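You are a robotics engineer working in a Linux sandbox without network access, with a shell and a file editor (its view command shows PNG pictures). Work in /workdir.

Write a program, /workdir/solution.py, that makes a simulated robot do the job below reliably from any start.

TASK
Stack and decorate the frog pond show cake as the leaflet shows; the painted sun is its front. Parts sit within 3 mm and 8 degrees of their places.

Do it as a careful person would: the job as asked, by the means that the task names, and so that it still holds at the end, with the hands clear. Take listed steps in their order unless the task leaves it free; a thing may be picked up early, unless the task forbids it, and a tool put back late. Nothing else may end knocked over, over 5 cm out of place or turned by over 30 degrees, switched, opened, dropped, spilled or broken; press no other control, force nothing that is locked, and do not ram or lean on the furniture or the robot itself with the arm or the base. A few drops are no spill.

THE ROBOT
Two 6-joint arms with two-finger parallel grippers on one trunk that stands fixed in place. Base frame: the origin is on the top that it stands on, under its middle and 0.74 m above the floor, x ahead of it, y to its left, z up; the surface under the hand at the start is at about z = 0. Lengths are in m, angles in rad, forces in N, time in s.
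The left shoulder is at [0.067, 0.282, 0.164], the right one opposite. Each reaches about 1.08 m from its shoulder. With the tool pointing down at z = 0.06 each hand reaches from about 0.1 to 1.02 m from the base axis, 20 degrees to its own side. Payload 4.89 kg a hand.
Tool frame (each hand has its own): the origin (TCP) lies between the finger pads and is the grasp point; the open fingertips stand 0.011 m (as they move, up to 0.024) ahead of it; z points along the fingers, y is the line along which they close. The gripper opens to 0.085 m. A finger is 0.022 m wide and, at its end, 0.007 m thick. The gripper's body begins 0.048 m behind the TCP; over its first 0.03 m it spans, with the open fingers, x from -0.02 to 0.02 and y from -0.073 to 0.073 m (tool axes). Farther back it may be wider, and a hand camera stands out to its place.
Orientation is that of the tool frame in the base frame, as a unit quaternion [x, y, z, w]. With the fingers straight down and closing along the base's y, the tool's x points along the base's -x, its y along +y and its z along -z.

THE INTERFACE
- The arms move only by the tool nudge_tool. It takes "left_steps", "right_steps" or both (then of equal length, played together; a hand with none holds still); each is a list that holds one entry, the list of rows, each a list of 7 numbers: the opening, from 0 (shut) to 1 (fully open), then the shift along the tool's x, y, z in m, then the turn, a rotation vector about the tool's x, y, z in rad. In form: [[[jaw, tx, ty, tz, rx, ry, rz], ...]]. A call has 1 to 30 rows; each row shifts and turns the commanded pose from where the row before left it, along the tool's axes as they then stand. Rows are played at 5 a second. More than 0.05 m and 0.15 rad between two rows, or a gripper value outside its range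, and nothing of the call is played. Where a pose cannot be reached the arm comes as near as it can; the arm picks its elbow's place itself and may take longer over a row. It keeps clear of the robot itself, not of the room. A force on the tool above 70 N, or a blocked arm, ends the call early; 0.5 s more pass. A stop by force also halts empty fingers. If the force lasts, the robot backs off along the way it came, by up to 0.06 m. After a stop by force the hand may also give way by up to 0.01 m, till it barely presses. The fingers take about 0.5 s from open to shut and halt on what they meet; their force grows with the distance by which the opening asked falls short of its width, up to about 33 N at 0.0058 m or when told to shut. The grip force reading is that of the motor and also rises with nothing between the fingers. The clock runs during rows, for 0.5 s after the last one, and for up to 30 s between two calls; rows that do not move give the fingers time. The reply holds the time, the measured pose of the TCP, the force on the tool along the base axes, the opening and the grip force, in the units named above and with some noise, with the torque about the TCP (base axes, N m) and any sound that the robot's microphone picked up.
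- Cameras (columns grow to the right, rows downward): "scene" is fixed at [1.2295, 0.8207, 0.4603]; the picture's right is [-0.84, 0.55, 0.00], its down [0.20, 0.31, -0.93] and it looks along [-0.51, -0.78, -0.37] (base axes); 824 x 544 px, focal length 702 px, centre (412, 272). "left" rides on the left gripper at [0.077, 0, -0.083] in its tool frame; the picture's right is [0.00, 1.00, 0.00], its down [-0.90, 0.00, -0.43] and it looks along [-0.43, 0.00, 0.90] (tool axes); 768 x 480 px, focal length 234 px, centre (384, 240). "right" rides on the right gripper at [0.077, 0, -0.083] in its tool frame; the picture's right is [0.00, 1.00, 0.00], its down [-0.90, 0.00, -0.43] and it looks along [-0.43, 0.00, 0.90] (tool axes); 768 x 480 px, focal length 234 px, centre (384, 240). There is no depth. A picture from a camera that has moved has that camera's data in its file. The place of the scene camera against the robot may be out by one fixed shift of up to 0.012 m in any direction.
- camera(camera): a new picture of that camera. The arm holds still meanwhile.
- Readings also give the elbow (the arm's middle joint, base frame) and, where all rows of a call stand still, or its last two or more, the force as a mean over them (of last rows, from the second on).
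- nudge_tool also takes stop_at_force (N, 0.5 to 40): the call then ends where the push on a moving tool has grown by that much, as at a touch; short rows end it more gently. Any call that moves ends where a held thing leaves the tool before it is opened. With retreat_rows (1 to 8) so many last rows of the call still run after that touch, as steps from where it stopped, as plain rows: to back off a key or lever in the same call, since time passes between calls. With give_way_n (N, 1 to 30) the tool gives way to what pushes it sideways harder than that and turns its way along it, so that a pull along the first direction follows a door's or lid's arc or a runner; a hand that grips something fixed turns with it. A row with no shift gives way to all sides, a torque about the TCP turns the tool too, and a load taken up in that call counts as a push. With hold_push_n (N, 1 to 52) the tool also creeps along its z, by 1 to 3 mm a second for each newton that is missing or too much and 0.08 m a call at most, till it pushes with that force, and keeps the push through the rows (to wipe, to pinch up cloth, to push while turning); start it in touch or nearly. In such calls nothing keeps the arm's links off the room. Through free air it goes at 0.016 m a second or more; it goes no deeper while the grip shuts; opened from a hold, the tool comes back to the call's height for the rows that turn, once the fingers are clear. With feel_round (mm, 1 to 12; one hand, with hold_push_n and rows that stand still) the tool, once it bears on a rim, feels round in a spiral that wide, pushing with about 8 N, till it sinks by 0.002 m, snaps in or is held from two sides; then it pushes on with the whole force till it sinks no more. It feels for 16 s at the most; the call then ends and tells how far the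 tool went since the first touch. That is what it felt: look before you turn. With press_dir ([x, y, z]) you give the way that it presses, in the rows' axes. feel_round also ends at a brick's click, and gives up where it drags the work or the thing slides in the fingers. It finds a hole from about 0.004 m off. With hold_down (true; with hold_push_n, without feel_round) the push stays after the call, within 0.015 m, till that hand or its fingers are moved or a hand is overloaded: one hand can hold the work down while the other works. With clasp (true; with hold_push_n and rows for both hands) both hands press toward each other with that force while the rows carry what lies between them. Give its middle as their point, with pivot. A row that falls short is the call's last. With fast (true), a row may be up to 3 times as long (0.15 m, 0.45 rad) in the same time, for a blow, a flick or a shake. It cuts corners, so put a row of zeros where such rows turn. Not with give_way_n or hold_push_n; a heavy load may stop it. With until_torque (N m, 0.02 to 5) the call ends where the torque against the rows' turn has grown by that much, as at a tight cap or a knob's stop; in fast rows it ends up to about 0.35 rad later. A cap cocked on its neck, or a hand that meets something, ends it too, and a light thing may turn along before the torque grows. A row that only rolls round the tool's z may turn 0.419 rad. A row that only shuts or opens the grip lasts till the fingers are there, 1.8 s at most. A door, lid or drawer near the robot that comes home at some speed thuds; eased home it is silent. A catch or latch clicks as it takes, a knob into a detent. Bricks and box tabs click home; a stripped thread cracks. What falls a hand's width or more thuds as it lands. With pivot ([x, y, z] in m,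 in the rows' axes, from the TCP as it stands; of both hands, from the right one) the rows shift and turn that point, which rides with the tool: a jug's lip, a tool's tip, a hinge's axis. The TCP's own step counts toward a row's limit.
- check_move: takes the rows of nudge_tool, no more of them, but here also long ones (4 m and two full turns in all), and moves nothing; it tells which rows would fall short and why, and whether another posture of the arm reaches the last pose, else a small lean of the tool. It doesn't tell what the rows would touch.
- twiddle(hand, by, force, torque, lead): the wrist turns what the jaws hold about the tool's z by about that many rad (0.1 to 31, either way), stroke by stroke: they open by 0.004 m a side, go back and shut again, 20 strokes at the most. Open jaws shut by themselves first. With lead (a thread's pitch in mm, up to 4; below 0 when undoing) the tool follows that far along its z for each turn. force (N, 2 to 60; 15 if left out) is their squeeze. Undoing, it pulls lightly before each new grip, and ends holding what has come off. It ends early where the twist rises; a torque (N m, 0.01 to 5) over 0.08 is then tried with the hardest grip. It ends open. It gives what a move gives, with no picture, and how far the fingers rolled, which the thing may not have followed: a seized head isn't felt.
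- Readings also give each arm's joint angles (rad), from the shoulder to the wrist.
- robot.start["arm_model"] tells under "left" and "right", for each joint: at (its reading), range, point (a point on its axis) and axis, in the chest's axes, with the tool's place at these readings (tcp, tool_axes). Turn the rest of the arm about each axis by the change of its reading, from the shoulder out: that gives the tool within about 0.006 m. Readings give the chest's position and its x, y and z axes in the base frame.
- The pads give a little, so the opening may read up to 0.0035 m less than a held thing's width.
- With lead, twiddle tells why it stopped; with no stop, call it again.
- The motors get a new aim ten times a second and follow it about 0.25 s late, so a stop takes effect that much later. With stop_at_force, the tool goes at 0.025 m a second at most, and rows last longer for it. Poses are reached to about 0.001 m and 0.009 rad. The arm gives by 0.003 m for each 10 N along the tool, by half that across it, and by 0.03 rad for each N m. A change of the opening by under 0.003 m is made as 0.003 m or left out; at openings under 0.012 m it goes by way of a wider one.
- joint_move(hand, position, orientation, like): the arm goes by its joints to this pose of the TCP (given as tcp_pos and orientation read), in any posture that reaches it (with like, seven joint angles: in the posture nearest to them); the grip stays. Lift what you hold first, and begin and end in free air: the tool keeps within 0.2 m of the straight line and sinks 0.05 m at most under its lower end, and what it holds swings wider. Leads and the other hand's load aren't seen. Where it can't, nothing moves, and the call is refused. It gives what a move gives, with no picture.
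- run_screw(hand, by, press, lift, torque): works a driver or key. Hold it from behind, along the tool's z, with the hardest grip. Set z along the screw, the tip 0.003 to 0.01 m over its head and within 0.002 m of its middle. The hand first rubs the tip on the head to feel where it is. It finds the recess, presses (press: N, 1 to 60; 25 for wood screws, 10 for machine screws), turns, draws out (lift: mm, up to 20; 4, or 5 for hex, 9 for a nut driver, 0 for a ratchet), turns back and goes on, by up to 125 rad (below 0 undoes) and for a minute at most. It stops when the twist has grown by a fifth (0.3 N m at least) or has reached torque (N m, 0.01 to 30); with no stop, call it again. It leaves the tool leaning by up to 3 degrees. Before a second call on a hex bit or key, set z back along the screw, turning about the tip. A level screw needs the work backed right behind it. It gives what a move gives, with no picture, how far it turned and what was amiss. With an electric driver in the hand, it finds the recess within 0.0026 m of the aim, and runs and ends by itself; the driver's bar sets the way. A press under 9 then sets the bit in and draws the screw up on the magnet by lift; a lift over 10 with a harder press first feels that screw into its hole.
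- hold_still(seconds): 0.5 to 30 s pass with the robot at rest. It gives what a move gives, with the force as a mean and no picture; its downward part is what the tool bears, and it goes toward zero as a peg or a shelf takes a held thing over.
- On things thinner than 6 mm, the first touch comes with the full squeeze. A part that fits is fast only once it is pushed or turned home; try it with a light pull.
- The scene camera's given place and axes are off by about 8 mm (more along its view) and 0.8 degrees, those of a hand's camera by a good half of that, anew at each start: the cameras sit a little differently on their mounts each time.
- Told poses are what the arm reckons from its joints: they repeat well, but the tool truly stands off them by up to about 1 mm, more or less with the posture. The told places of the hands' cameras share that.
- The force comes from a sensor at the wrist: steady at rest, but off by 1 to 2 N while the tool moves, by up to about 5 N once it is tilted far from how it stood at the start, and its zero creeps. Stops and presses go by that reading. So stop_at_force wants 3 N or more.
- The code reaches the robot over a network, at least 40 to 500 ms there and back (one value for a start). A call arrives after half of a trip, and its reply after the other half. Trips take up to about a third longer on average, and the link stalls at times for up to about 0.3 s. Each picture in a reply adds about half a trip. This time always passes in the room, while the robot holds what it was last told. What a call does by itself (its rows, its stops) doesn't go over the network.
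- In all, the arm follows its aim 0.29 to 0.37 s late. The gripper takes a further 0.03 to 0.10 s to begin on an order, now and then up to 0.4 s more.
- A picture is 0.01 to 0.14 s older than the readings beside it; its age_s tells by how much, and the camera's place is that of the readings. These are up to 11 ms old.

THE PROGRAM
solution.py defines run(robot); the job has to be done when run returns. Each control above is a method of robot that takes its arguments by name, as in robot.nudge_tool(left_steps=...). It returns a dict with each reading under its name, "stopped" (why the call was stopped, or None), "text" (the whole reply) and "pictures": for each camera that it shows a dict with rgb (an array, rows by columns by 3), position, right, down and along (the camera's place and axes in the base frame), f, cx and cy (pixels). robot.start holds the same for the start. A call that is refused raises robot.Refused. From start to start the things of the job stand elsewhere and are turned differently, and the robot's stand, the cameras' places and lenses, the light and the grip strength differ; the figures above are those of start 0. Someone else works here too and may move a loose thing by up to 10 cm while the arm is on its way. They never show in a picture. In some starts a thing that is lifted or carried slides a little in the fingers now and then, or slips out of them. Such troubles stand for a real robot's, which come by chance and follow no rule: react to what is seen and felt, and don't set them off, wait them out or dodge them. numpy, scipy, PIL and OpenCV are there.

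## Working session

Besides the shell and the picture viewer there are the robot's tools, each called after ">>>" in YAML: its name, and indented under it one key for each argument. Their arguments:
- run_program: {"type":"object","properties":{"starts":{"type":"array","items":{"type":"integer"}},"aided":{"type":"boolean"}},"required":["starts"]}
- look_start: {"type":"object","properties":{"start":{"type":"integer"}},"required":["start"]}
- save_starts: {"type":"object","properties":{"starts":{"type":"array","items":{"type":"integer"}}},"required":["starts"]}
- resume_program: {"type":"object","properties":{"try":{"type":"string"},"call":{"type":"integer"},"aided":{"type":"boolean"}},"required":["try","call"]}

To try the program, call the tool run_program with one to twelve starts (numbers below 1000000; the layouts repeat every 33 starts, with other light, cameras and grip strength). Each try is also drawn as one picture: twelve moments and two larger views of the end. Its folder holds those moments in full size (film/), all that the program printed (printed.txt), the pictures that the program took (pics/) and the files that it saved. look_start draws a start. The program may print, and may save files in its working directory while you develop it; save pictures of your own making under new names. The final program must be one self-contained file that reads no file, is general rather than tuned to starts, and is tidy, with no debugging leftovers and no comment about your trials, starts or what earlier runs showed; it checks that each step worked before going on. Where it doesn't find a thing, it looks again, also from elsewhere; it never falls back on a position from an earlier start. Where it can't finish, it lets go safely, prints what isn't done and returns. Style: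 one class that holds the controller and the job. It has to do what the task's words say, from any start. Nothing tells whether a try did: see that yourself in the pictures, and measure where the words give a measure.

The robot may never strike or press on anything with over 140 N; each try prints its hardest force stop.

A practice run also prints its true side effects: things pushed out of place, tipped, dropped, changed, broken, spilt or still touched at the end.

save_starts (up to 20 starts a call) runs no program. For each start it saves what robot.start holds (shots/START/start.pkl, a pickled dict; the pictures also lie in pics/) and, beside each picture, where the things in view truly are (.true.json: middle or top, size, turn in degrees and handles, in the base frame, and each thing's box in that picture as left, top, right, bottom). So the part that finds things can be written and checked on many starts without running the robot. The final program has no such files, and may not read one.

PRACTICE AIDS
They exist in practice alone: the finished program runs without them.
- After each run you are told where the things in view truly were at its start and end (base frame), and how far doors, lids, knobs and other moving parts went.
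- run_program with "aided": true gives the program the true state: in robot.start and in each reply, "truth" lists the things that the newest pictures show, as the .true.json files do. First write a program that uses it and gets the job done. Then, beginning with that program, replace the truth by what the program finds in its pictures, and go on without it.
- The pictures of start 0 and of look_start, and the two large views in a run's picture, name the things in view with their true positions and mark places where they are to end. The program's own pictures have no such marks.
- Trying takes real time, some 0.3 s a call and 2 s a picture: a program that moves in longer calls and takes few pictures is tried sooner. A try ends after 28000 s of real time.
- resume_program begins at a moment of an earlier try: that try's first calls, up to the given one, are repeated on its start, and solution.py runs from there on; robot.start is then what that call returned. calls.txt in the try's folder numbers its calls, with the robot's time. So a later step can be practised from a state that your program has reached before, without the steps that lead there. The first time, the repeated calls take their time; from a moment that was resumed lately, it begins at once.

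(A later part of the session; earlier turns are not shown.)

View /workdir/v/a1.png

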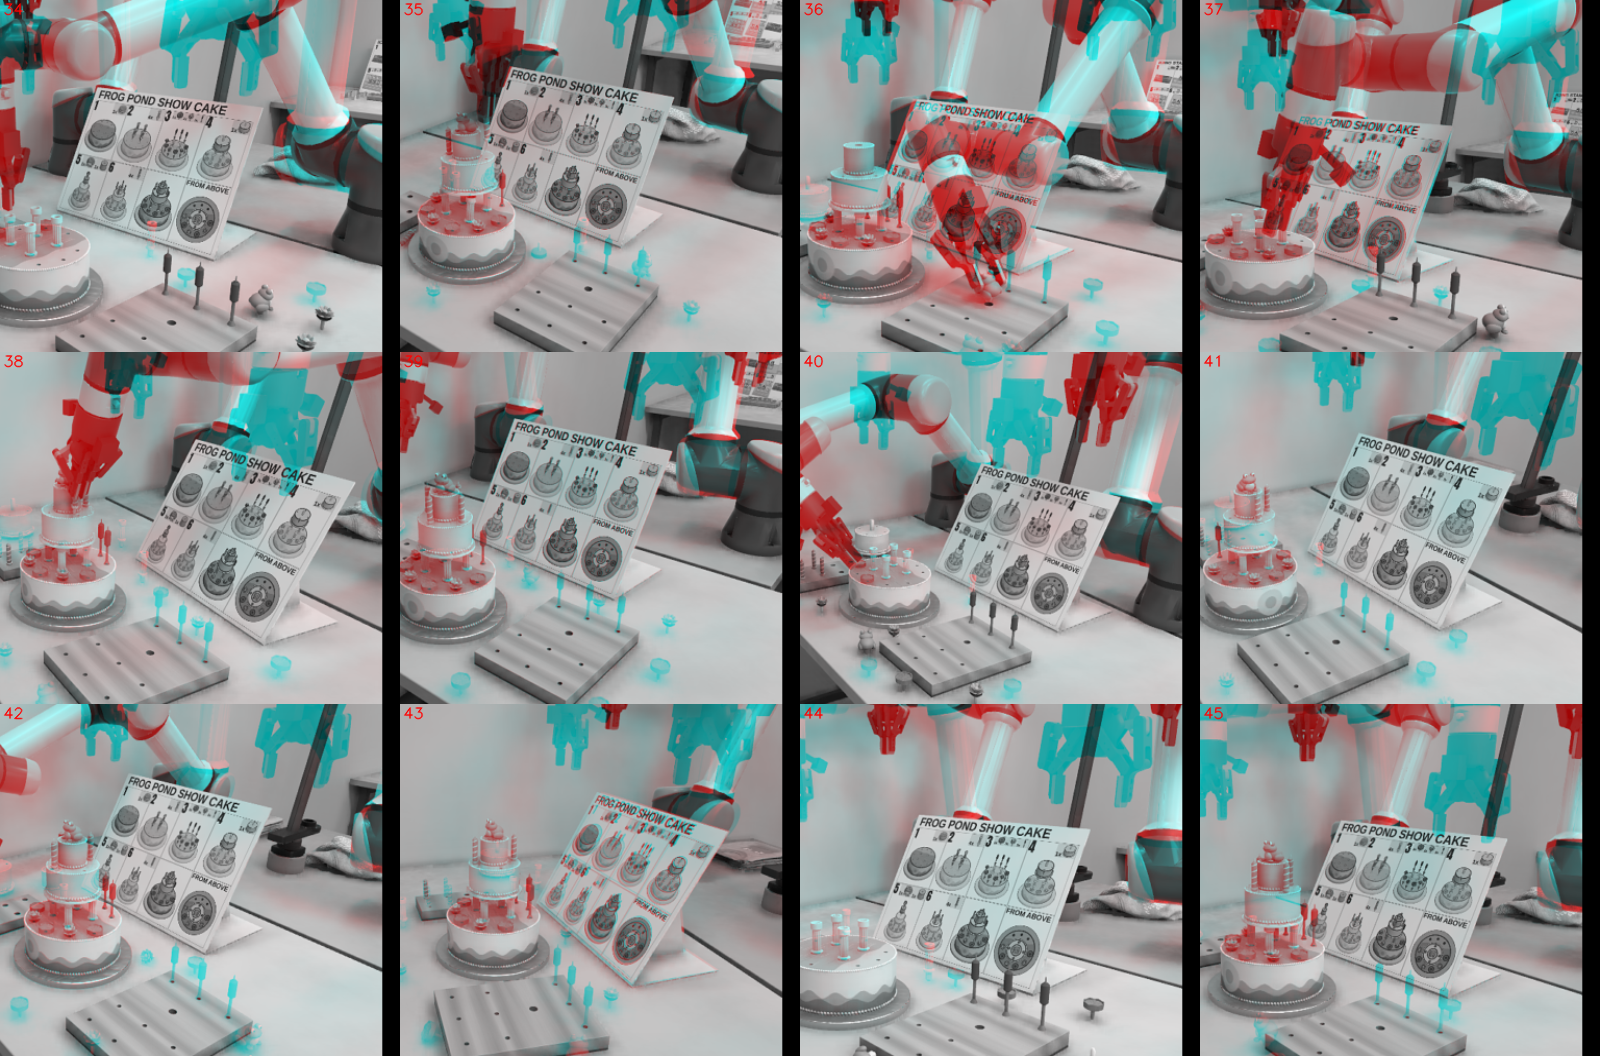

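```bash
cd /workdir/dev; ls; wc -l src/*.py; cat mk.sh; cat m4.py; cat hooks.py
```

```text
a1.py
a10.py
a2.py
a3.py
a4.py
a5.py
a6.py
a7.py
a8.py
a9.py
ba.py
calL0.npy
core.py
e1.py
e2.py
ed.py
fixed.pkl
hooks.py
kin.py
lg.py
m1.py
m2.py
m3.py
m4.py
m5.py
meas.py
mk.sh
mkcore.sh
mkview.py
mkworlds.py
o1.txt
o_a.txt
o_b.txt
opt.py
opt2.py
sh.sh
sh2.sh
sim.py
sl.py
src
t0.py
t1.py
t10.py
t11.py
t12.py
t2.py
t3.py
t4.py
t5.py
t6.py
t7.py
t8.py
t9.py
vu.py
w10.pkl
w13.pkl
w16.pkl
w18.pkl
w2.pkl
w27.pkl
w3.pkl
w8.pkl
w9.pkl
wl.py
xlib.py
   22 src/00_head.py
  127 src/10_geom.py
  148 src/20_robot.py
  219 src/30_models.py
  247 src/40_vision.py
  201 src/50_parts.py
  265 src/60_motion.py
  187 src/70_survey.py
  122 src/75_watch.py
  427 src/80_job.py
 1965 total
cd /workdir/dev; cat src/*.py > core.py; cat core.py hooks.py $1 > ../solution.py; python -c "import py_compile;py_compile.compile('../solution.py',doraise=True)"
def main(b):
    b.build()


# ---- practice hooks
import pickle, time, traceback
np.set_printoptions(precision=4, suppress=True, linewidth=200)
KINDS = {k.name: k for k, _ in STOCK}
LOG = []; SETBACKS = []
def note(*a):
    with open('notes.txt', 'a') as f: print(*a, file=f)
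def snapshot(b):
    ps = [{**vars(p), 'kind': p.kind.name} for p in b.parts]
    for p in ps:
        p.pop('site', None)
    return pickle.loads(pickle.dumps(dict(parts=ps, held={h: next((i for i, p in enumerate(b.parts) if p is b.held[h]), None) for h in HANDS},
        reading={k: v for k, v in b.reading.items() if k not in ('pictures', 'text', 'arm_model')},
        **{k: getattr(b, k) for k in ('opening', 'mount', 'offset', 'cake', 'table', 'leaflet', 'boards', 'marks', 'unseen')})))
class Spy:
    def __init__(s, r): s.r = r; s.n = 0; s.start = r.start; s.Refused = r.Refused
    def __getattr__(s, k):
        def f(**kw):
            if s.b.reading['time'] > 2100 or len(SETBACKS) > 11: raise RuntimeError('practice cap')
            o = getattr(s.r, k)(**kw); s.n += 1
            if k == 'camera':
                P = dict(o['pictures'][kw['camera']]); P.pop('rgb')
                LOG.append(dict(n=s.n, hand=kw['camera'], pic=P, by=[f.name for f in traceback.extract_stack()[-5:-1]], state=snapshot(s.b)))
            elif o.get('stopped'): note('  call', s.n, 'STOP', o['stopped'])
            return o
        return f
def run(robot):
    spy = Spy(robot); b = spy.b = CakeBuilder(spy)
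    t = time.process_time()
    try:
        main(b)
    except Exception:
        note(traceback.format_exc()); print(traceback.format_exc()[-300:])
    finally:
        LOG.append(dict(n=spy.n, hand=None, state=snapshot(b))); pickle.dump(LOG, open('log.pkl', 'wb'))
        note('cpu', round(time.process_time() - t), 'sim', b.reading['time'], 'calls', spy.n, 'pics', len(LOG))
def traced(name, after):
    f = getattr(CakeBuilder, name)
    def g(self, *a, **k):
        pre = dict(cake=self.cake and self.cake.frame.copy(), ih={h: p and p.in_hand.copy() for h, p in self.held.items()}, n=self.robot.n)
        if name == 'aim': pre['base'] = a[0].base.frame.copy()
        o = f(self, *a, **k); after(self, o, pre, *a); return o
    setattr(CakeBuilder, name, g)
mm = lambda v: (np.asarray(v) * 1e3).round(1)
dg = lambda f: round(np.degrees(angle_between(Z, f[:3, 2])), 1)
traced('pick', lambda b, o, pre, h, p, s: note(f'PICK {pre["n"]}-{b.robot.n} pic{len(LOG)-1}', h, p.kind.name, mm(p.frame[:3, 3]), dg(p.frame), 'sc', round(p.score, 2), 'lean', round(180 - dg(p.in_hand)), 'spin', round(np.degrees(np.arctan2(p.in_hand[1, 1], p.in_hand[1, 0]))), 'gap', mm(b.gap(h)), 'Fz', round(b.force(h)[2], 1)))
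traced('check_grip', lambda b, o, pre, h, v: note(f'  grip pic{len(LOG)-1}', mm((b.held[h].in_hand - pre['ih'][h])[:3, 3]), np.degrees(turn_of(b.held[h].in_hand[:3, :3] @ pre['ih'][h][:3, :3].T)).round(1), 'sc', round(b.held[h].score, 2)))
traced('aim', lambda b, o, pre, s, v: note('  aim', o, mm((s.base.frame - pre['base'])[:3, 3])))
traced('insert', lambda b, o, pre, h, home, d, sh: note('  in', mm((b.tool(h) - home)[:3, 3]), 'F', b.force(h).round(1), 'calls', b.robot.n - pre['n']))
traced('find_cake_again', lambda b, o, pre, h, v: note('CAKE', b.robot.n, mm((b.cake.frame - pre['cake'])[:3, 3])))
traced('forget', lambda b, o, pre, p: note('FORGET', b.robot.n, f'pic{len(LOG)-1}', p.kind.name, mm(p.frame[:3, 3]), round(p.score, 2)))
traced('confirm', lambda b, o, pre, h, p, s: note('  conf', b.known(p), f'pic{len(LOG)-1}', round(p.score, 2), mm((inverse(s.base.frame @ s.seat) @ p.frame)[:3, 3]), 'cake' if s.base is b.cake else 'BOARD', 't', round(b.reading['time'])))
traced('refit', lambda b, o, pre, p, v: note('  refit', o, p.kind.name, f'pic{len(LOG)-1}', mm(p.frame[:3, 3]), dg(p.frame), round(p.score, 2)))
traced('search', lambda b, o, pre, s, v: note('SEARCH', b.robot.n, f'pic{len(LOG)-1}', 'missing', [k.name for k in b.missing()], 't', round(b.reading['time'])))
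traced('choose', lambda b, o, pre, s: note('CHOOSE', o.hand, o.part.kind.name, mm(o.part.frame[:3, 3]), dg(o.part.frame), 'cost', round(o.cost, 2), 'cake' if o.sites[0].base is b.cake else 'BOARD' if o.sites[0].depth else 'TABLE', 'cpu', round(time.process_time())))
_print = print
def print(*a, **k):
    _print(*a, **k)
    if not k: note('PRINT', *a); SETBACKS.append(a)
```

```bash
cd /workdir/dev; cat src/00_head.py src/10_geom.py src/20_robot.py src/30_models.py
```

```text
"""Stacks and decorates the frog pond show cake.

Each hand camera is first calibrated on the holes in the cake. Parts are found by fitting
drawn models to colour mattes, and every move is checked against a model of the table.
A part's frame has its origin at the tip of its peg and its z axis pointing up the part.
"""
from functools import lru_cache
from types import SimpleNamespace as Record

import cv2
import numpy as np
from scipy import ndimage
from scipy.optimize import least_squares
from scipy.spatial.transform import Rotation

MM = 0.001
X, Y, Z = np.eye(3)
HANDS = {"left": 1, "right": -1}
OTHER = {"left": "right", "right": "left"}
OPEN = 0.085


# ---------------------------------------------------------------- geometry

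def unit(v):
    return v / np.linalg.norm(v)


def turn(vector):
    """Matrix of a rotation vector."""
    return cv2.Rodrigues(np.asarray(vector, float))[0]


def turn_of(matrix):
    """Rotation vector of a matrix."""
    return Rotation.from_matrix(matrix).as_rotvec()


def angle_between(u, v):
    return np.arctan2(np.linalg.norm(np.cross(u, v)), u @ v)


def swing(u, v):
    """The least rotation that takes direction u to direction v."""
    axis = np.cross(u, v)
    if np.linalg.norm(axis) < 1e-9:
        axis = np.cross(u, X if abs(u[0]) < 0.9 else Y)
    return turn(unit(axis) * angle_between(u, v))


def pose(position=(0, 0, 0), rotation=np.eye(3)):
    matrix = np.eye(4)
    matrix[:3, :3], matrix[:3, 3] = rotation, position
    return matrix


def inverse(frame):
    return pose(-frame[:3, :3].T @ frame[:3, 3], frame[:3, :3].T)


def carry(frame, points):
    """Points given in a frame, in the frame's parent."""
    return np.asarray(points) @ frame[:3, :3].T + frame[:3, 3]


def shifted(frame, shift):
    return pose(frame[:3, 3] + shift, frame[:3, :3])


def backed(frame, distance):
    """A tool pose drawn back along its own axis."""
    return shifted(frame, -distance * frame[:3, 2])


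def heading(frame):
    return np.arctan2(frame[1, 0], frame[0, 0])


def level(angle):
    """The level direction at this angle from x."""
    return np.array([np.cos(angle), np.sin(angle), 0.0])


def pointing_down(yaw):
    return turn(Z * yaw) @ np.diag([-1.0, 1.0, -1.0])


def line(start, end, step=0.045, turn_step=0.135):
    """Poses on the straight way from one pose to another, without the first."""
    spin = turn_of(start[:3, :3].T @ end[:3, :3])
    way = end[:3, 3] - start[:3, 3]
    count = int(np.ceil(max(np.linalg.norm(way) / step, np.linalg.norm(spin) / turn_step) - 1e-6))
    return [pose(start[:3, 3] + way * t, start[:3, :3] @ turn(spin * t))
            for t in np.arange(1, count + 1) / count]


def ring(radius, height, count=24):
    angles = np.arange(count) * 2 * np.pi / count
    return np.stack([radius * np.cos(angles), radius * np.sin(angles), np.full(count, height)], 1)


def solid(frame, half, colours=()):
    """A box (three half sizes) or an upright cylinder (radius, half height) about a frame."""
    return Record(frame=frame, half=np.array(half, float), colours=colours, reach=np.linalg.norm(half))


def distance_to(body, points):
    """Signed distance of points from a solid."""
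    local = (points - body.frame[:3, 3]) @ body.frame[:3, :3]
    if len(body.half) == 2:
        local = np.stack([np.hypot(local[..., 0], local[..., 1]), local[..., 2]], -1)
    out = np.abs(local) - body.half
    return np.linalg.norm(np.maximum(out, 0), axis=-1) + np.minimum(out.max(-1), 0)


def entry(body, origin, rays, margin):
    """How far along rays they enter a solid that is grown by a margin; infinite where they miss."""
    start = (origin - body.frame[:3, 3]) @ body.frame[:3, :3]
    local = rays @ body.frame[:3, :3] + 1e-12
    half = body.half + margin
    flat = slice(2, 3) if len(half) == 2 else slice(0, 3)
    middle, depth = -start[flat] / local[:, flat], half[flat.start - 3:] / np.abs(local[:, flat])
    near, far = (middle - depth).max(1), (middle + depth).min(1)
    if len(half) == 2:
        square = (local[:, :2] ** 2).sum(1)
        middle = -local[:, :2] @ start[:2] / square
        depth = np.sqrt(np.maximum(middle ** 2 - (start[:2] @ start[:2] - half[0] ** 2) / square, 0))
        near, far = np.maximum(near, middle - depth), np.minimum(far, middle + depth)
    return np.where((0 < near) & (near < far), near, np.inf)


def clearances(balls, bodies, cap):
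    """Distances of balls (x, y, z, radius) from those solids that are nearer than a cap, and the cap."""
    points, radii = balls[:, :3], balls[:, 3]
    middles = np.array([body.frame[:3, 3] for body in bodies])
    apart = np.linalg.norm(middles - np.clip(middles, points.min(0), points.max(0)), axis=1)
    limit = cap + radii.max()
    return np.minimum([cap] + [(distance_to(body, points) - radii).min()
                               for body, distance in zip(bodies, apart) if distance < body.reach + limit], cap)


def balls_at(frame, balls):
    return np.column_stack([carry(frame, balls[:, :3]), balls[:, 3]])


def chain(start, end, radius, count):
    return np.column_stack([np.linspace(start, end, count), np.full(count, radius)])


# ---------------------------------------------------------------- the arms' shape

SHOULDER = np.array([0.06, 0.42, 0.164])
UPPER_ARM, FOREARM, WRIST_SIDE, WRIST_LINK, TOOL_LENGTH = 0.425, 0.392, 0.134, 0.1, 0.242
CAMERA_IN_TOOL = np.array([0.077, 0.0, -0.083])
BEST_SIGHT, SIGHT_PAST_LOAD = np.array([(-0.26, 0.0, 0.966), (0.2, 0.0, 0.98)])
ARM_CLEARANCE = 0.012


def joints_for(hand, tool, slack=False):
    """Elbow-up posture for a tool pose, or None.

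    It is given as the arm's bearing, the upper arm's lean, the elbow's bend,
    the wrist's pitch, its turn to the side and its roll.
    """
    side, along = HANDS[hand], tool[:3, 2]
    wrist = tool[:3, 3] - TOOL_LENGTH * along - SHOULDER * (1, side, 1)
    radius = np.hypot(wrist[0], wrist[1])
    if radius < (0.15 if slack else 0.25):
        return None
    bearing = np.arctan2(wrist[1], wrist[0]) + side * np.arcsin(WRIST_SIDE / radius)
    ahead, across = level(bearing), level(bearing + np.pi / 2)
    sideways = np.arcsin(np.clip(along @ across, -1, 1))
    pitch = np.arctan2(-along @ ahead, -along[2])
    link = ahead * np.cos(pitch) - Z * np.sin(pitch)
    out, up = (wrist - WRIST_LINK * link) @ ahead, (wrist - WRIST_LINK * link)[2]
    cosine = (out ** 2 + up ** 2 - UPPER_ARM ** 2 - FOREARM ** 2) / (2 * UPPER_ARM * FOREARM)
    if not slack and not -0.9 < cosine < 0.95:
        return None
    bend = np.arccos(np.clip(cosine, -1, 1))
    lean = np.arctan2(out, up) - np.arctan2(FOREARM * np.sin(bend), UPPER_ARM + FOREARM * cosine)
    roll = np.arctan2(tool[:3, 1] @ link, -tool[:3, 0] @ link)
    joints = np.array([bearing, lean, bend, pitch, sideways, roll])
    return joints if slack or within_limits(joints) else None


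def within_limits(joints, slack=False):
    _, lean, bend, pitch, sideways, roll = joints
    more = 0.04 * slack
    return abs(roll) < 2.85 + more and abs(sideways) < 1.2 + more and -0.3 - more < lean + bend - pitch < 3.9 + more


def strain(hand, joints):
    """A cost for postures that are stretched, leaning, twisted or far over on the other arm's side."""
    bearing, _, bend, pitch, sideways, roll = joints
    over = max(-HANDS[hand] * bearing - 0.65, 0)
    if over > 0.15:
        return np.inf
    return 0.3 * (pitch ** 2 + sideways ** 2) + 0.02 * roll ** 2 + 2 * max(0.7 - bend, 0) ** 2 + 10 * over


def arm_at(hand, joints):
    """The tool's pose in a posture, and balls that fill the arm."""
    bearing, lean, bend, pitch, sideways, roll = joints
    side = HANDS[hand]
    ahead, across = level(bearing), level(bearing + np.pi / 2)
    inward = -side * across
    shoulder = SHOULDER * (1, side, 1)
    elbow = shoulder + UPPER_ARM * (ahead * np.sin(lean) + Z * np.cos(lean))
    cuff = elbow + FOREARM * (ahead * np.sin(lean + bend) + Z * np.cos(lean + bend))
    link = ahead * np.cos(pitch) - Z * np.sin(pitch)
    along = np.cos(sideways) * (-Z * np.cos(pitch) - ahead * np.sin(pitch)) + np.sin(sideways) * across
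    knuckle = cuff + WRIST_SIDE * inward
    wrist = knuckle + WRIST_LINK * link
    across_tool = np.cross(link, along)
    x_axis = -link * np.cos(roll) + across_tool * np.sin(roll)
    tool = pose(wrist + TOOL_LENGTH * along, np.column_stack([x_axis, np.cross(along, x_axis), along]))
    doubt = 0.003 / np.clip(bend, 0.2, 1)
    balls = np.vstack([
        chain(shoulder + 0.138 * inward, elbow + 0.138 * inward, 0.047 + doubt, 22),
        chain(elbow + 0.027 * inward, elbow + 0.147 * inward, 0.06 + doubt, 5),
        chain(elbow + 0.007 * inward, cuff + 0.007 * inward, 0.042, 14),
        chain(cuff - 0.013 * inward, knuckle, 0.043, 6),
        chain(knuckle - 0.015 * link, wrist, 0.043, 5),
        chain(wrist - 0.02 * along, wrist + 0.115 * along, 0.043, 7)])
    return tool, balls


def arm_solids(hand, joints):
    """Coarse solids round an arm and its gripper."""
    tool, balls = arm_at(hand, joints)
    return [solid(pose(ball[:3]), (ball[3], ball[3]), ALL_COLOURS) for ball in balls[::3]] + [
        solid(tool @ pose((0.018, 0, -0.05)), (0.078, 0.075, 0.075), ALL_COLOURS)]


def raised(hand, joints, height):
    """A posture leant back at the shoulder till the tool is about that high."""
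    _, lean, bend, *_ = joints
    lever = UPPER_ARM * np.sin(lean) + FOREARM * np.sin(lean + bend)
    return joints - np.eye(6)[1] * np.clip((height - arm_at(hand, joints)[0][2, 3]) / max(lever, 0.25), 0, 0.7)


def joint_path(postures):
    """Closely spaced postures along straight stretches between some."""
    for start, end in zip(postures, postures[1:]):
        count = int(np.ceil(np.linalg.norm((end - start) * (0.8, 0.8, 0.5, 0.3, 0.3, 0.2)) / 0.013))
        yield from np.linspace(start, end, count + 1)[1:]


def thinned(start, poses):
    """Those of closely spaced poses that make full rows."""
    kept = [start]
    for this, following in zip(poses, poses[1:]):
        if len(line(kept[-1], following)) > 1:
            kept.append(this)
    return kept[1:] + poses[-1:]


def tip_reach(gap):
    """How far the fingertips stand ahead of the TCP at an opening."""
    return np.sqrt(0.0575 ** 2 - (gap / 2 - 0.0057) ** 2) - 0.033


def gripper_blocks(gap):
    """The gripper as sheared blocks: x range, front and rear (y, y, z), point spacing, margin."""
    inner, tip = gap / 2 / MM, tip_reach(gap) / MM
    crank = np.array([62, -np.interp(gap, (0, 0.035, OPEN), (64, 73, 88))])
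    fingers = [
        ((-11, 11), (inner, inner + 7.5, tip), (inner, inner + 7.5, tip - 37), 5, 0),
        ((-9, 9), (inner + 7.5, inner + 12, tip - 6), (inner + 7.5, inner + 13, tip - 37), 6, 0),
        ((-14, 14), (inner, inner + 14, tip - 37), (inner, inner + 32, tip - 46), 7, 1),
        ((-17, 17), (inner, inner + 32, tip - 46), (7, crank[0] + 6, crank[1]), 10, 1)]
    blocks = fingers + [(x, (-a[0], -a[1], a[2]), (-b[0], -b[1], b[2]), step, margin)
                        for x, a, b, step, margin in fingers]
    return blocks + [
        ((-20, 20), (-24, 24, -48), (-44, 44, -90), 14, 1),
        ((-30, 30), (-30, 30, -100), (-30, 30, -125), 20, 4),
        ((-57, -33), (-19, 19, -83), (-19, 19, -125), 14, 3),
        ((62, 94), (-14, 14, -84), (-14, 14, -116), 16, 3)]


def block_points(block, dense):
    """Points over a gripper block's skin, or only its corners."""
    x, front, rear, step, _ = block
    sizes = x[1] - x[0], max(abs(front[1] - front[0]), abs(rear[1] - rear[0])), front[2] - rear[2]
    counts = [2 + int(size / step - 0.01) if dense else 2 for size in sizes]
    share = np.indices(counts).reshape(3, -1).T / (np.array(counts) - 1)
    u, v, w = share[np.any(share % 1 == 0, axis=1)].T
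    near, far, depth = np.outer(front, 1 - w) + np.outer(rear, w)
    return np.column_stack([x[0] + u * (x[1] - x[0]), near + v * (far - near), depth]) * MM


@lru_cache(maxsize=None)
def gripper_balls(gap_mm):
    parts = [(block_points(block, True), block[4] * MM) for block in gripper_blocks(gap_mm * MM)]
    return np.vstack([np.column_stack([points, np.full(len(points), margin)]) for points, margin in parts])


# ---------------------------------------------------------------- the things of the job

# A colour is a box in (log red/green, log blue/green, brightness), each taken against the
# table's pink, with the softness of its edges.
COLOURS = {
    "green": ((-9, -0.28), (-9, -0.22), (0.0, 9), 0.20),
    "magenta": ((0.15, 0.5), (-0.01, 0.25), (0.08, 9), 0.10),
    "crimson": ((0.33, 9), (0.16, 9), (-1, 9), 0.12),
    "white": ((-0.42, -0.055), (-0.13, 0.14), (0.0, 9), 0.06),
    "brown": ((0.11, 9), (-9, -0.09), (0.0, 0.62), 0.08),
    "teal": ((-9, -0.5), (-0.13, 0.12), (0.3, 9), 0.05),
    "yellow": ((-0.26, -0.02), (-9, -0.28), (0.4, 9), 0.05),
    "rose": ((0.075, 9), (-0.01, 9), (0.0, 9), 0.05),
    "pond": ((-9, -0.24), (-9, 9), (0.3, 9), 0.05),
    "wood": ((-0.06, 0.16), (-9, -0.17), (0.4, 9), 0.03),
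    "table": ((-0.07, 0.09), (-0.07, 0.07), (0.3, 9), 0.02),
}
ALL_COLOURS = tuple(COLOURS)


def holes_round(radius, degrees, bore, height=0.0):
    """Holes on a circle, each as (x, y, z, radius)."""
    return [(*(radius * level(np.radians(angle)) + Z * height), bore) for angle in degrees]


NARROW_BORE, WIDE_BORE = 0.0032, 0.0062

# The cake's frame lies in its top, with y toward the bank and the sun at -y.
CAKE_TOP, CAKE_RADIUS, DRUM_RADIUS = 0.082, 0.096, 0.121
BANK = holes_round(0.068, range(38, 143, 26), 0.03)
PILLAR_HOLES = holes_round(0.0396, (45, 135, 225, 315), WIDE_BORE)
PAD_HOLES = holes_round(0.077, (0, 216, 288), NARROW_BORE)
LILY_HOLES = holes_round(0.077, (180, 252, 324), NARROW_BORE)
BULRUSH_HOLES = holes_round(0.077, (90, 58, 122), NARROW_BORE)
CAKE_HOLES = PILLAR_HOLES + PAD_HOLES + LILY_HOLES + BULRUSH_HOLES
PILLAR_TOPS = holes_round(0.0396, (45, 135, 225, 315), 0.0052, 0.050)
TIER_HOLES = holes_round(0.040, (0, 90, 180, 270), NARROW_BORE, 0.062)
CANDLE_HOLES = holes_round(0.040, (0, 90, 180, 270), NARROW_BORE, 0.104)
FROG_HOLE = (0, 0, 0.150, WIDE_BORE)
DOWEL_TOP = (0, 0, 0.135)
LEAFLET_SIZE, LEAFLET_LEAN = (0.424, 0.306), np.radians(30)
BOARDS = [
    Record(half=(0.119, 0.089), height=0.024,
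           holes=[(x, y, 0, NARROW_BORE) for x in (-0.093, 0.031, 0.093) for y in (-0.062, 0, 0.062)]
           + [(-0.031, 0, 0, WIDE_BORE)]),
    Record(half=(0.104, 0.049), height=0.028,
           holes=[(x, y, 0, WIDE_BORE if x < 0 else NARROW_BORE)
                  for x in (-0.081, -0.027, 0.027, 0.081) for y in (-0.027, 0.027)])]


def turned(colour, *profile, share=1.0):
    """A convex turned shape from (radius, height) pairs in mm."""
    return np.vstack([ring(radius, height) for radius, height in profile]) * MM, colour, share


def egg(colour, middle, radii, share=1.0):
    """An ellipsoid, in mm."""
    ball = np.vstack([ring(np.cos(a), np.sin(a), 14) for a in np.linspace(-1.4, 1.4, 8)])
    return (ball * radii + middle) * MM, colour, share


def peg(radius, length):
    return turned("white", (radius * 0.6, 0), (radius, 3.5), (radius, length))


def handle_of(width, height, depth):
    """A place to grip a part: its width, its height on the part and how far the fingertips go past it, in mm."""
    return Record(width=width * MM, height=height * MM, depth=depth * MM)


PEG_HANDLE = handle_of(6, 5.5, 6)
SPINS = np.radians(np.arange(0, 360, 15))


def kind(name, colours, shapes, hull, sure=0.6, **more):
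    """A kind of part: its look, its hull as cylinders (radius, from, to) in mm, and a likeness that leaves no doubt."""
    hull = np.array(hull) * MM
    points = np.vstack([shape[0] for shape in shapes])
    ends = np.cumsum([0] + [len(shape[0]) for shape in shapes])
    middle = Z * hull[:, 2].max() / 2
    skin = np.vstack([ring(radius, height, 8 + int(radius / MM)) for radius, low, high in hull
                      for height in np.linspace(low, high, 2 + int((high - low) / 0.008))])
    return Record(name=name, colours=colours, shapes=shapes, hull=hull, points=points, middle=middle,
                  balls=np.column_stack([skin, np.zeros(len(skin))]),
                  spans=[slice(*span) for span in zip(ends, ends[1:])],
                  middles=np.array([shape[0].mean(0) for shape in shapes]),
                  radius=np.linalg.norm(points - middle, axis=1).max(), height=hull[:, 2].max(),
                  sure=sure, likeness=0.75 * sure,
                  **{"round": True, "signs": colours[:1], "doubt": 0.06, "bore": NARROW_BORE, **more})


PILLAR = kind(
    "pillar", ("white",),
    [turned("white", (3, 0), (4.7, 3.5), (4.7, 18)), turned("white", (10.3, 18), (10.3, 21.7)),
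     turned("white", (6.2, 21.7), (6.2, 58.4)), turned("white", (9.5, 58.4), (9.5, 68.2))],
    [(6, 0, 18), (10.5, 18, 22), (7.5, 22, 56), (10, 56, 68)], seen_at=36 * MM, lying=(90,),
    sure=0.72, handle=handle_of(20.4, 62, 10), peg=18 * MM, bore=WIDE_BORE)
PAD = kind(
    "lily pad", ("green", "white"),
    [peg(3, 18), turned("green", (10, 18), (14.6, 20.3), (15.2, 28.2))],
    [(3, 0, 18), (15.5, 18, 28)], seen_at=23 * MM, lying=(57, 90, 180),
    sure=0.68, handle=handle_of(30.6, 24, 3.4), peg=18 * MM)
LILY = kind(
    "water lily", ("magenta", "green", "white"),
    [peg(2.6, 18), turned("green", (5.3, 18), (10.9, 23.2), (10.9, 24)),
     turned("magenta", (8.6, 23.4), (11.8, 25.9), (11.8, 27.7)),
     turned("magenta", (7, 27.7), (10.5, 32.5)), egg(None, (0, 0, 31.1), (5.6, 5.6, 1))],
    [(3, 0, 18), (14, 18, 35)], seen_at=27 * MM, lying=(65, 90, 180),
    sure=0.55, signs=("magenta", "green"), handle=handle_of(28, 26, 5), peg=18 * MM)
BULRUSH = kind(
    "bulrush", ("brown", "green"),
    [turned(None, (1.8, 0), (3, 3.5), (3, 16)), turned("green", (4.7, 16), (4.7, 17.9), (1.5, 24)),
     turned("green", (1.5, 24), (1.5, 52.8)), turned("brown", (3, 52.8), (5.5, 56.4), (5.5, 79.3), (3, 82.9)),
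     turned("green", (1.2, 82.9), (0.7, 90.1))],
    [(3, 0, 16), (6, 16, 22), (3, 22, 52), (6, 52, 82), (1.5, 82, 91)], seen_at=67 * MM, lying=(90,),
    sure=0.42, handle=handle_of(12.5, 68, 12), peg=16 * MM)
CANDLE = kind(
    "candle", ("crimson",),
    [peg(3, 16), turned("white", (6.5, 16), (7, 20.4)), turned("crimson", (4.1, 20.4), (4.1, 59.5), share=0.85)],
    [(3, 0, 16), (7, 16, 21), (5, 21, 62)], seen_at=40 * MM, lying=(92,),
    sure=0.42, handle=handle_of(10.1, 52, 10), peg=16 * MM)
FROG = kind(
    "frog", ("green",),
    [peg(6, 14), egg("green", (0, 4.1, 25.6), (15.2, 13.9, 8.9)), egg("green", (0, -5.5, 33.8), (14, 11.2, 7.8))]
    + [shape for side in (-1, 1) for shape in (
        egg("green", (side * 7.5, -6.2, 43.2), 3.9), egg("white", (side * 7.5, -10.8, 43.5), 2.2),
        egg("green", (side * 12.7, 4.2, 18.9), (5.1, 10.6, 5.8)), egg("green", (side * 9.8, -11.6, 15), (4.5, 4.5, 3)))],
    [(6, 0, 12), (19, 12, 34), (15, 34, 48)], seen_at=28 * MM, lying=(75,),
    handle=handle_of(35.3, 26, 8), peg=12 * MM, bore=WIDE_BORE, round=False)
MIDDLE_TIER = kind(
    "middle tier", ("yellow",),
    [turned("white", (56, 8), (56, 11.7)), turned("yellow", (50.4, 11.7), (50.4, 59.5), share=0.5),
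     turned("white", (49.8, 59.5), (49.8, 61.4)), turned("yellow", (48.2, 61.4), (48.2, 62)),
     turned("white", (5.5, 62), (5.5, 93.5))],
    [(46, 0, 8), (56, 8, 15), (52, 15, 63), (6, 63, 93)], seen_at=58 * MM, lying=(),
    handle=handle_of(12, 80, 11), peg=8 * MM, bore=None, doubt=1)
SMALL_TIER = kind(
    "small tier", ("rose",),
    [turned("white", (26.5, 0), (26.5, 5)), turned("rose", (24.9, 5), (24.9, 43.8)),
     turned("white", (27.2, 43.8), (27.2, 45.3)), turned("rose", (23.8, 45.3), (23.8, 46))],
    [(27, 0, 46)], seen_at=34 * MM, lying=(90,),
    handle=handle_of(53.5, 30, 10), peg=31 * MM, bore=None, doubt=0.1)
STOCK = [(MIDDLE_TIER, 1), (SMALL_TIER, 1), (BULRUSH, 3), (CANDLE, 4), (PILLAR, 4),
         (LILY, 3), (PAD, 3), (FROG, 1)]


def hull_of(part_kind, frame):
    colours = {shape[1] for shape in part_kind.shapes if shape[1]}
    if colours & {"magenta", "rose", "crimson"}:
        colours |= {"magenta", "rose"}
    colours.add("teal")
    return [solid(frame @ pose(Z * (low + high) / 2), (radius, (high - low) / 2), tuple(colours))
            for radius, low, high in part_kind.hull]


def upright(frame):
    return frame[2, 2] > 0.9


def spun(frame, angle):
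    return frame @ pose(rotation=turn(Z * angle))


HOVER, LIFT, LAY_HEIGHT, PICK_GAP, RELEASE_GAP = 0.04, 0.04, 0.004, 0.012, 0.007

# Each grip is (effort, lean of the part in the hand, slide along the pads, share of the full depth).
GRIPS = sorted((1.2 * min(lean ** 2, 1.2 * abs(lean)) + 30 * abs(slide) + 1.2 * (1 - share), lean, slide, share)
               for lean in np.radians(np.arange(-180, 180, 15))
               for slide in (0, -0.006, 0.006) for share in (1, 0.6, 0.3))


def grip_on(handle, lean, slide, share):
    """A part's frame in the tool's, for one of the grips."""
    point = (slide, 0, tip_reach(handle.width) - share * handle.depth)
    return pose(point, turn(Y * lean) @ pointing_down(0)) @ pose(-Z * handle.height)


def grip_spins(part):
    """The turns about its axis at which a part may be taken: a lying one only with level fingers."""
    x, y, z = part.frame[2, :3]
    return SPINS if abs(z) > 0.9 else np.array([0, np.pi]) - np.arctan2(y, x)


def standoff(part_kind, in_hand):
    """How far short of home a pegged part is let go, so that the fingertips stay off the surface."""
    tips = carry(inverse(in_hand), [(x, 0, tip_reach(part_kind.handle.width)) for x in (-0.011, 0.011)])
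    return max(0, part_kind.peg + 2.5 * MM - tips[:, 2].min()) if part_kind.bore else 0


def site_for(part_kind, base, mouth, marks, spins=SPINS):
    """A place for a part on a base. Its foot enters at the point `mouth`; the holes `marks` show the way."""
    return Record(kind=part_kind, base=base, seat=pose(np.array(mouth[:3]) - Z * part_kind.peg), marks=marks,
                  spins=spins, depth=part_kind.peg, handle=part_kind.handle, filled=False)


def seats_of(sites):
    """All frames that a part may take in some sites, each with its site."""
    return [(site, spun(site.base.frame @ site.seat, spin)) for site in sites for spin in site.spins]


def release_pose(site, seat, in_hand):
    """The tool's pose for letting go of a part in a seat."""
    return shifted(seat, Z * (standoff(site.kind, in_hand) if site.depth else 0)) @ inverse(in_hand)


def hover_pose(site, seat, in_hand):
    return shifted(seat, Z * (site.depth + HOVER)) @ inverse(in_hand)


def sits_in(part, site):
    """Whether a part is in its place in a site."""
    off = inverse(site.base.frame @ site.seat) @ part.frame
    return (np.linalg.norm(carry(off, Z * part.kind.seen_at) - Z * part.kind.seen_at) < 3 * MM
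            and angle_between(Z, off[:3, 2]) < 0.1 and (part.kind.round or abs(heading(off)) < 0.09))


PECKS = [np.zeros(3)] + [point for radius, count in ((0.0017, 6), (0.0033, 12)) for point in ring(radius, 0, count)]
```

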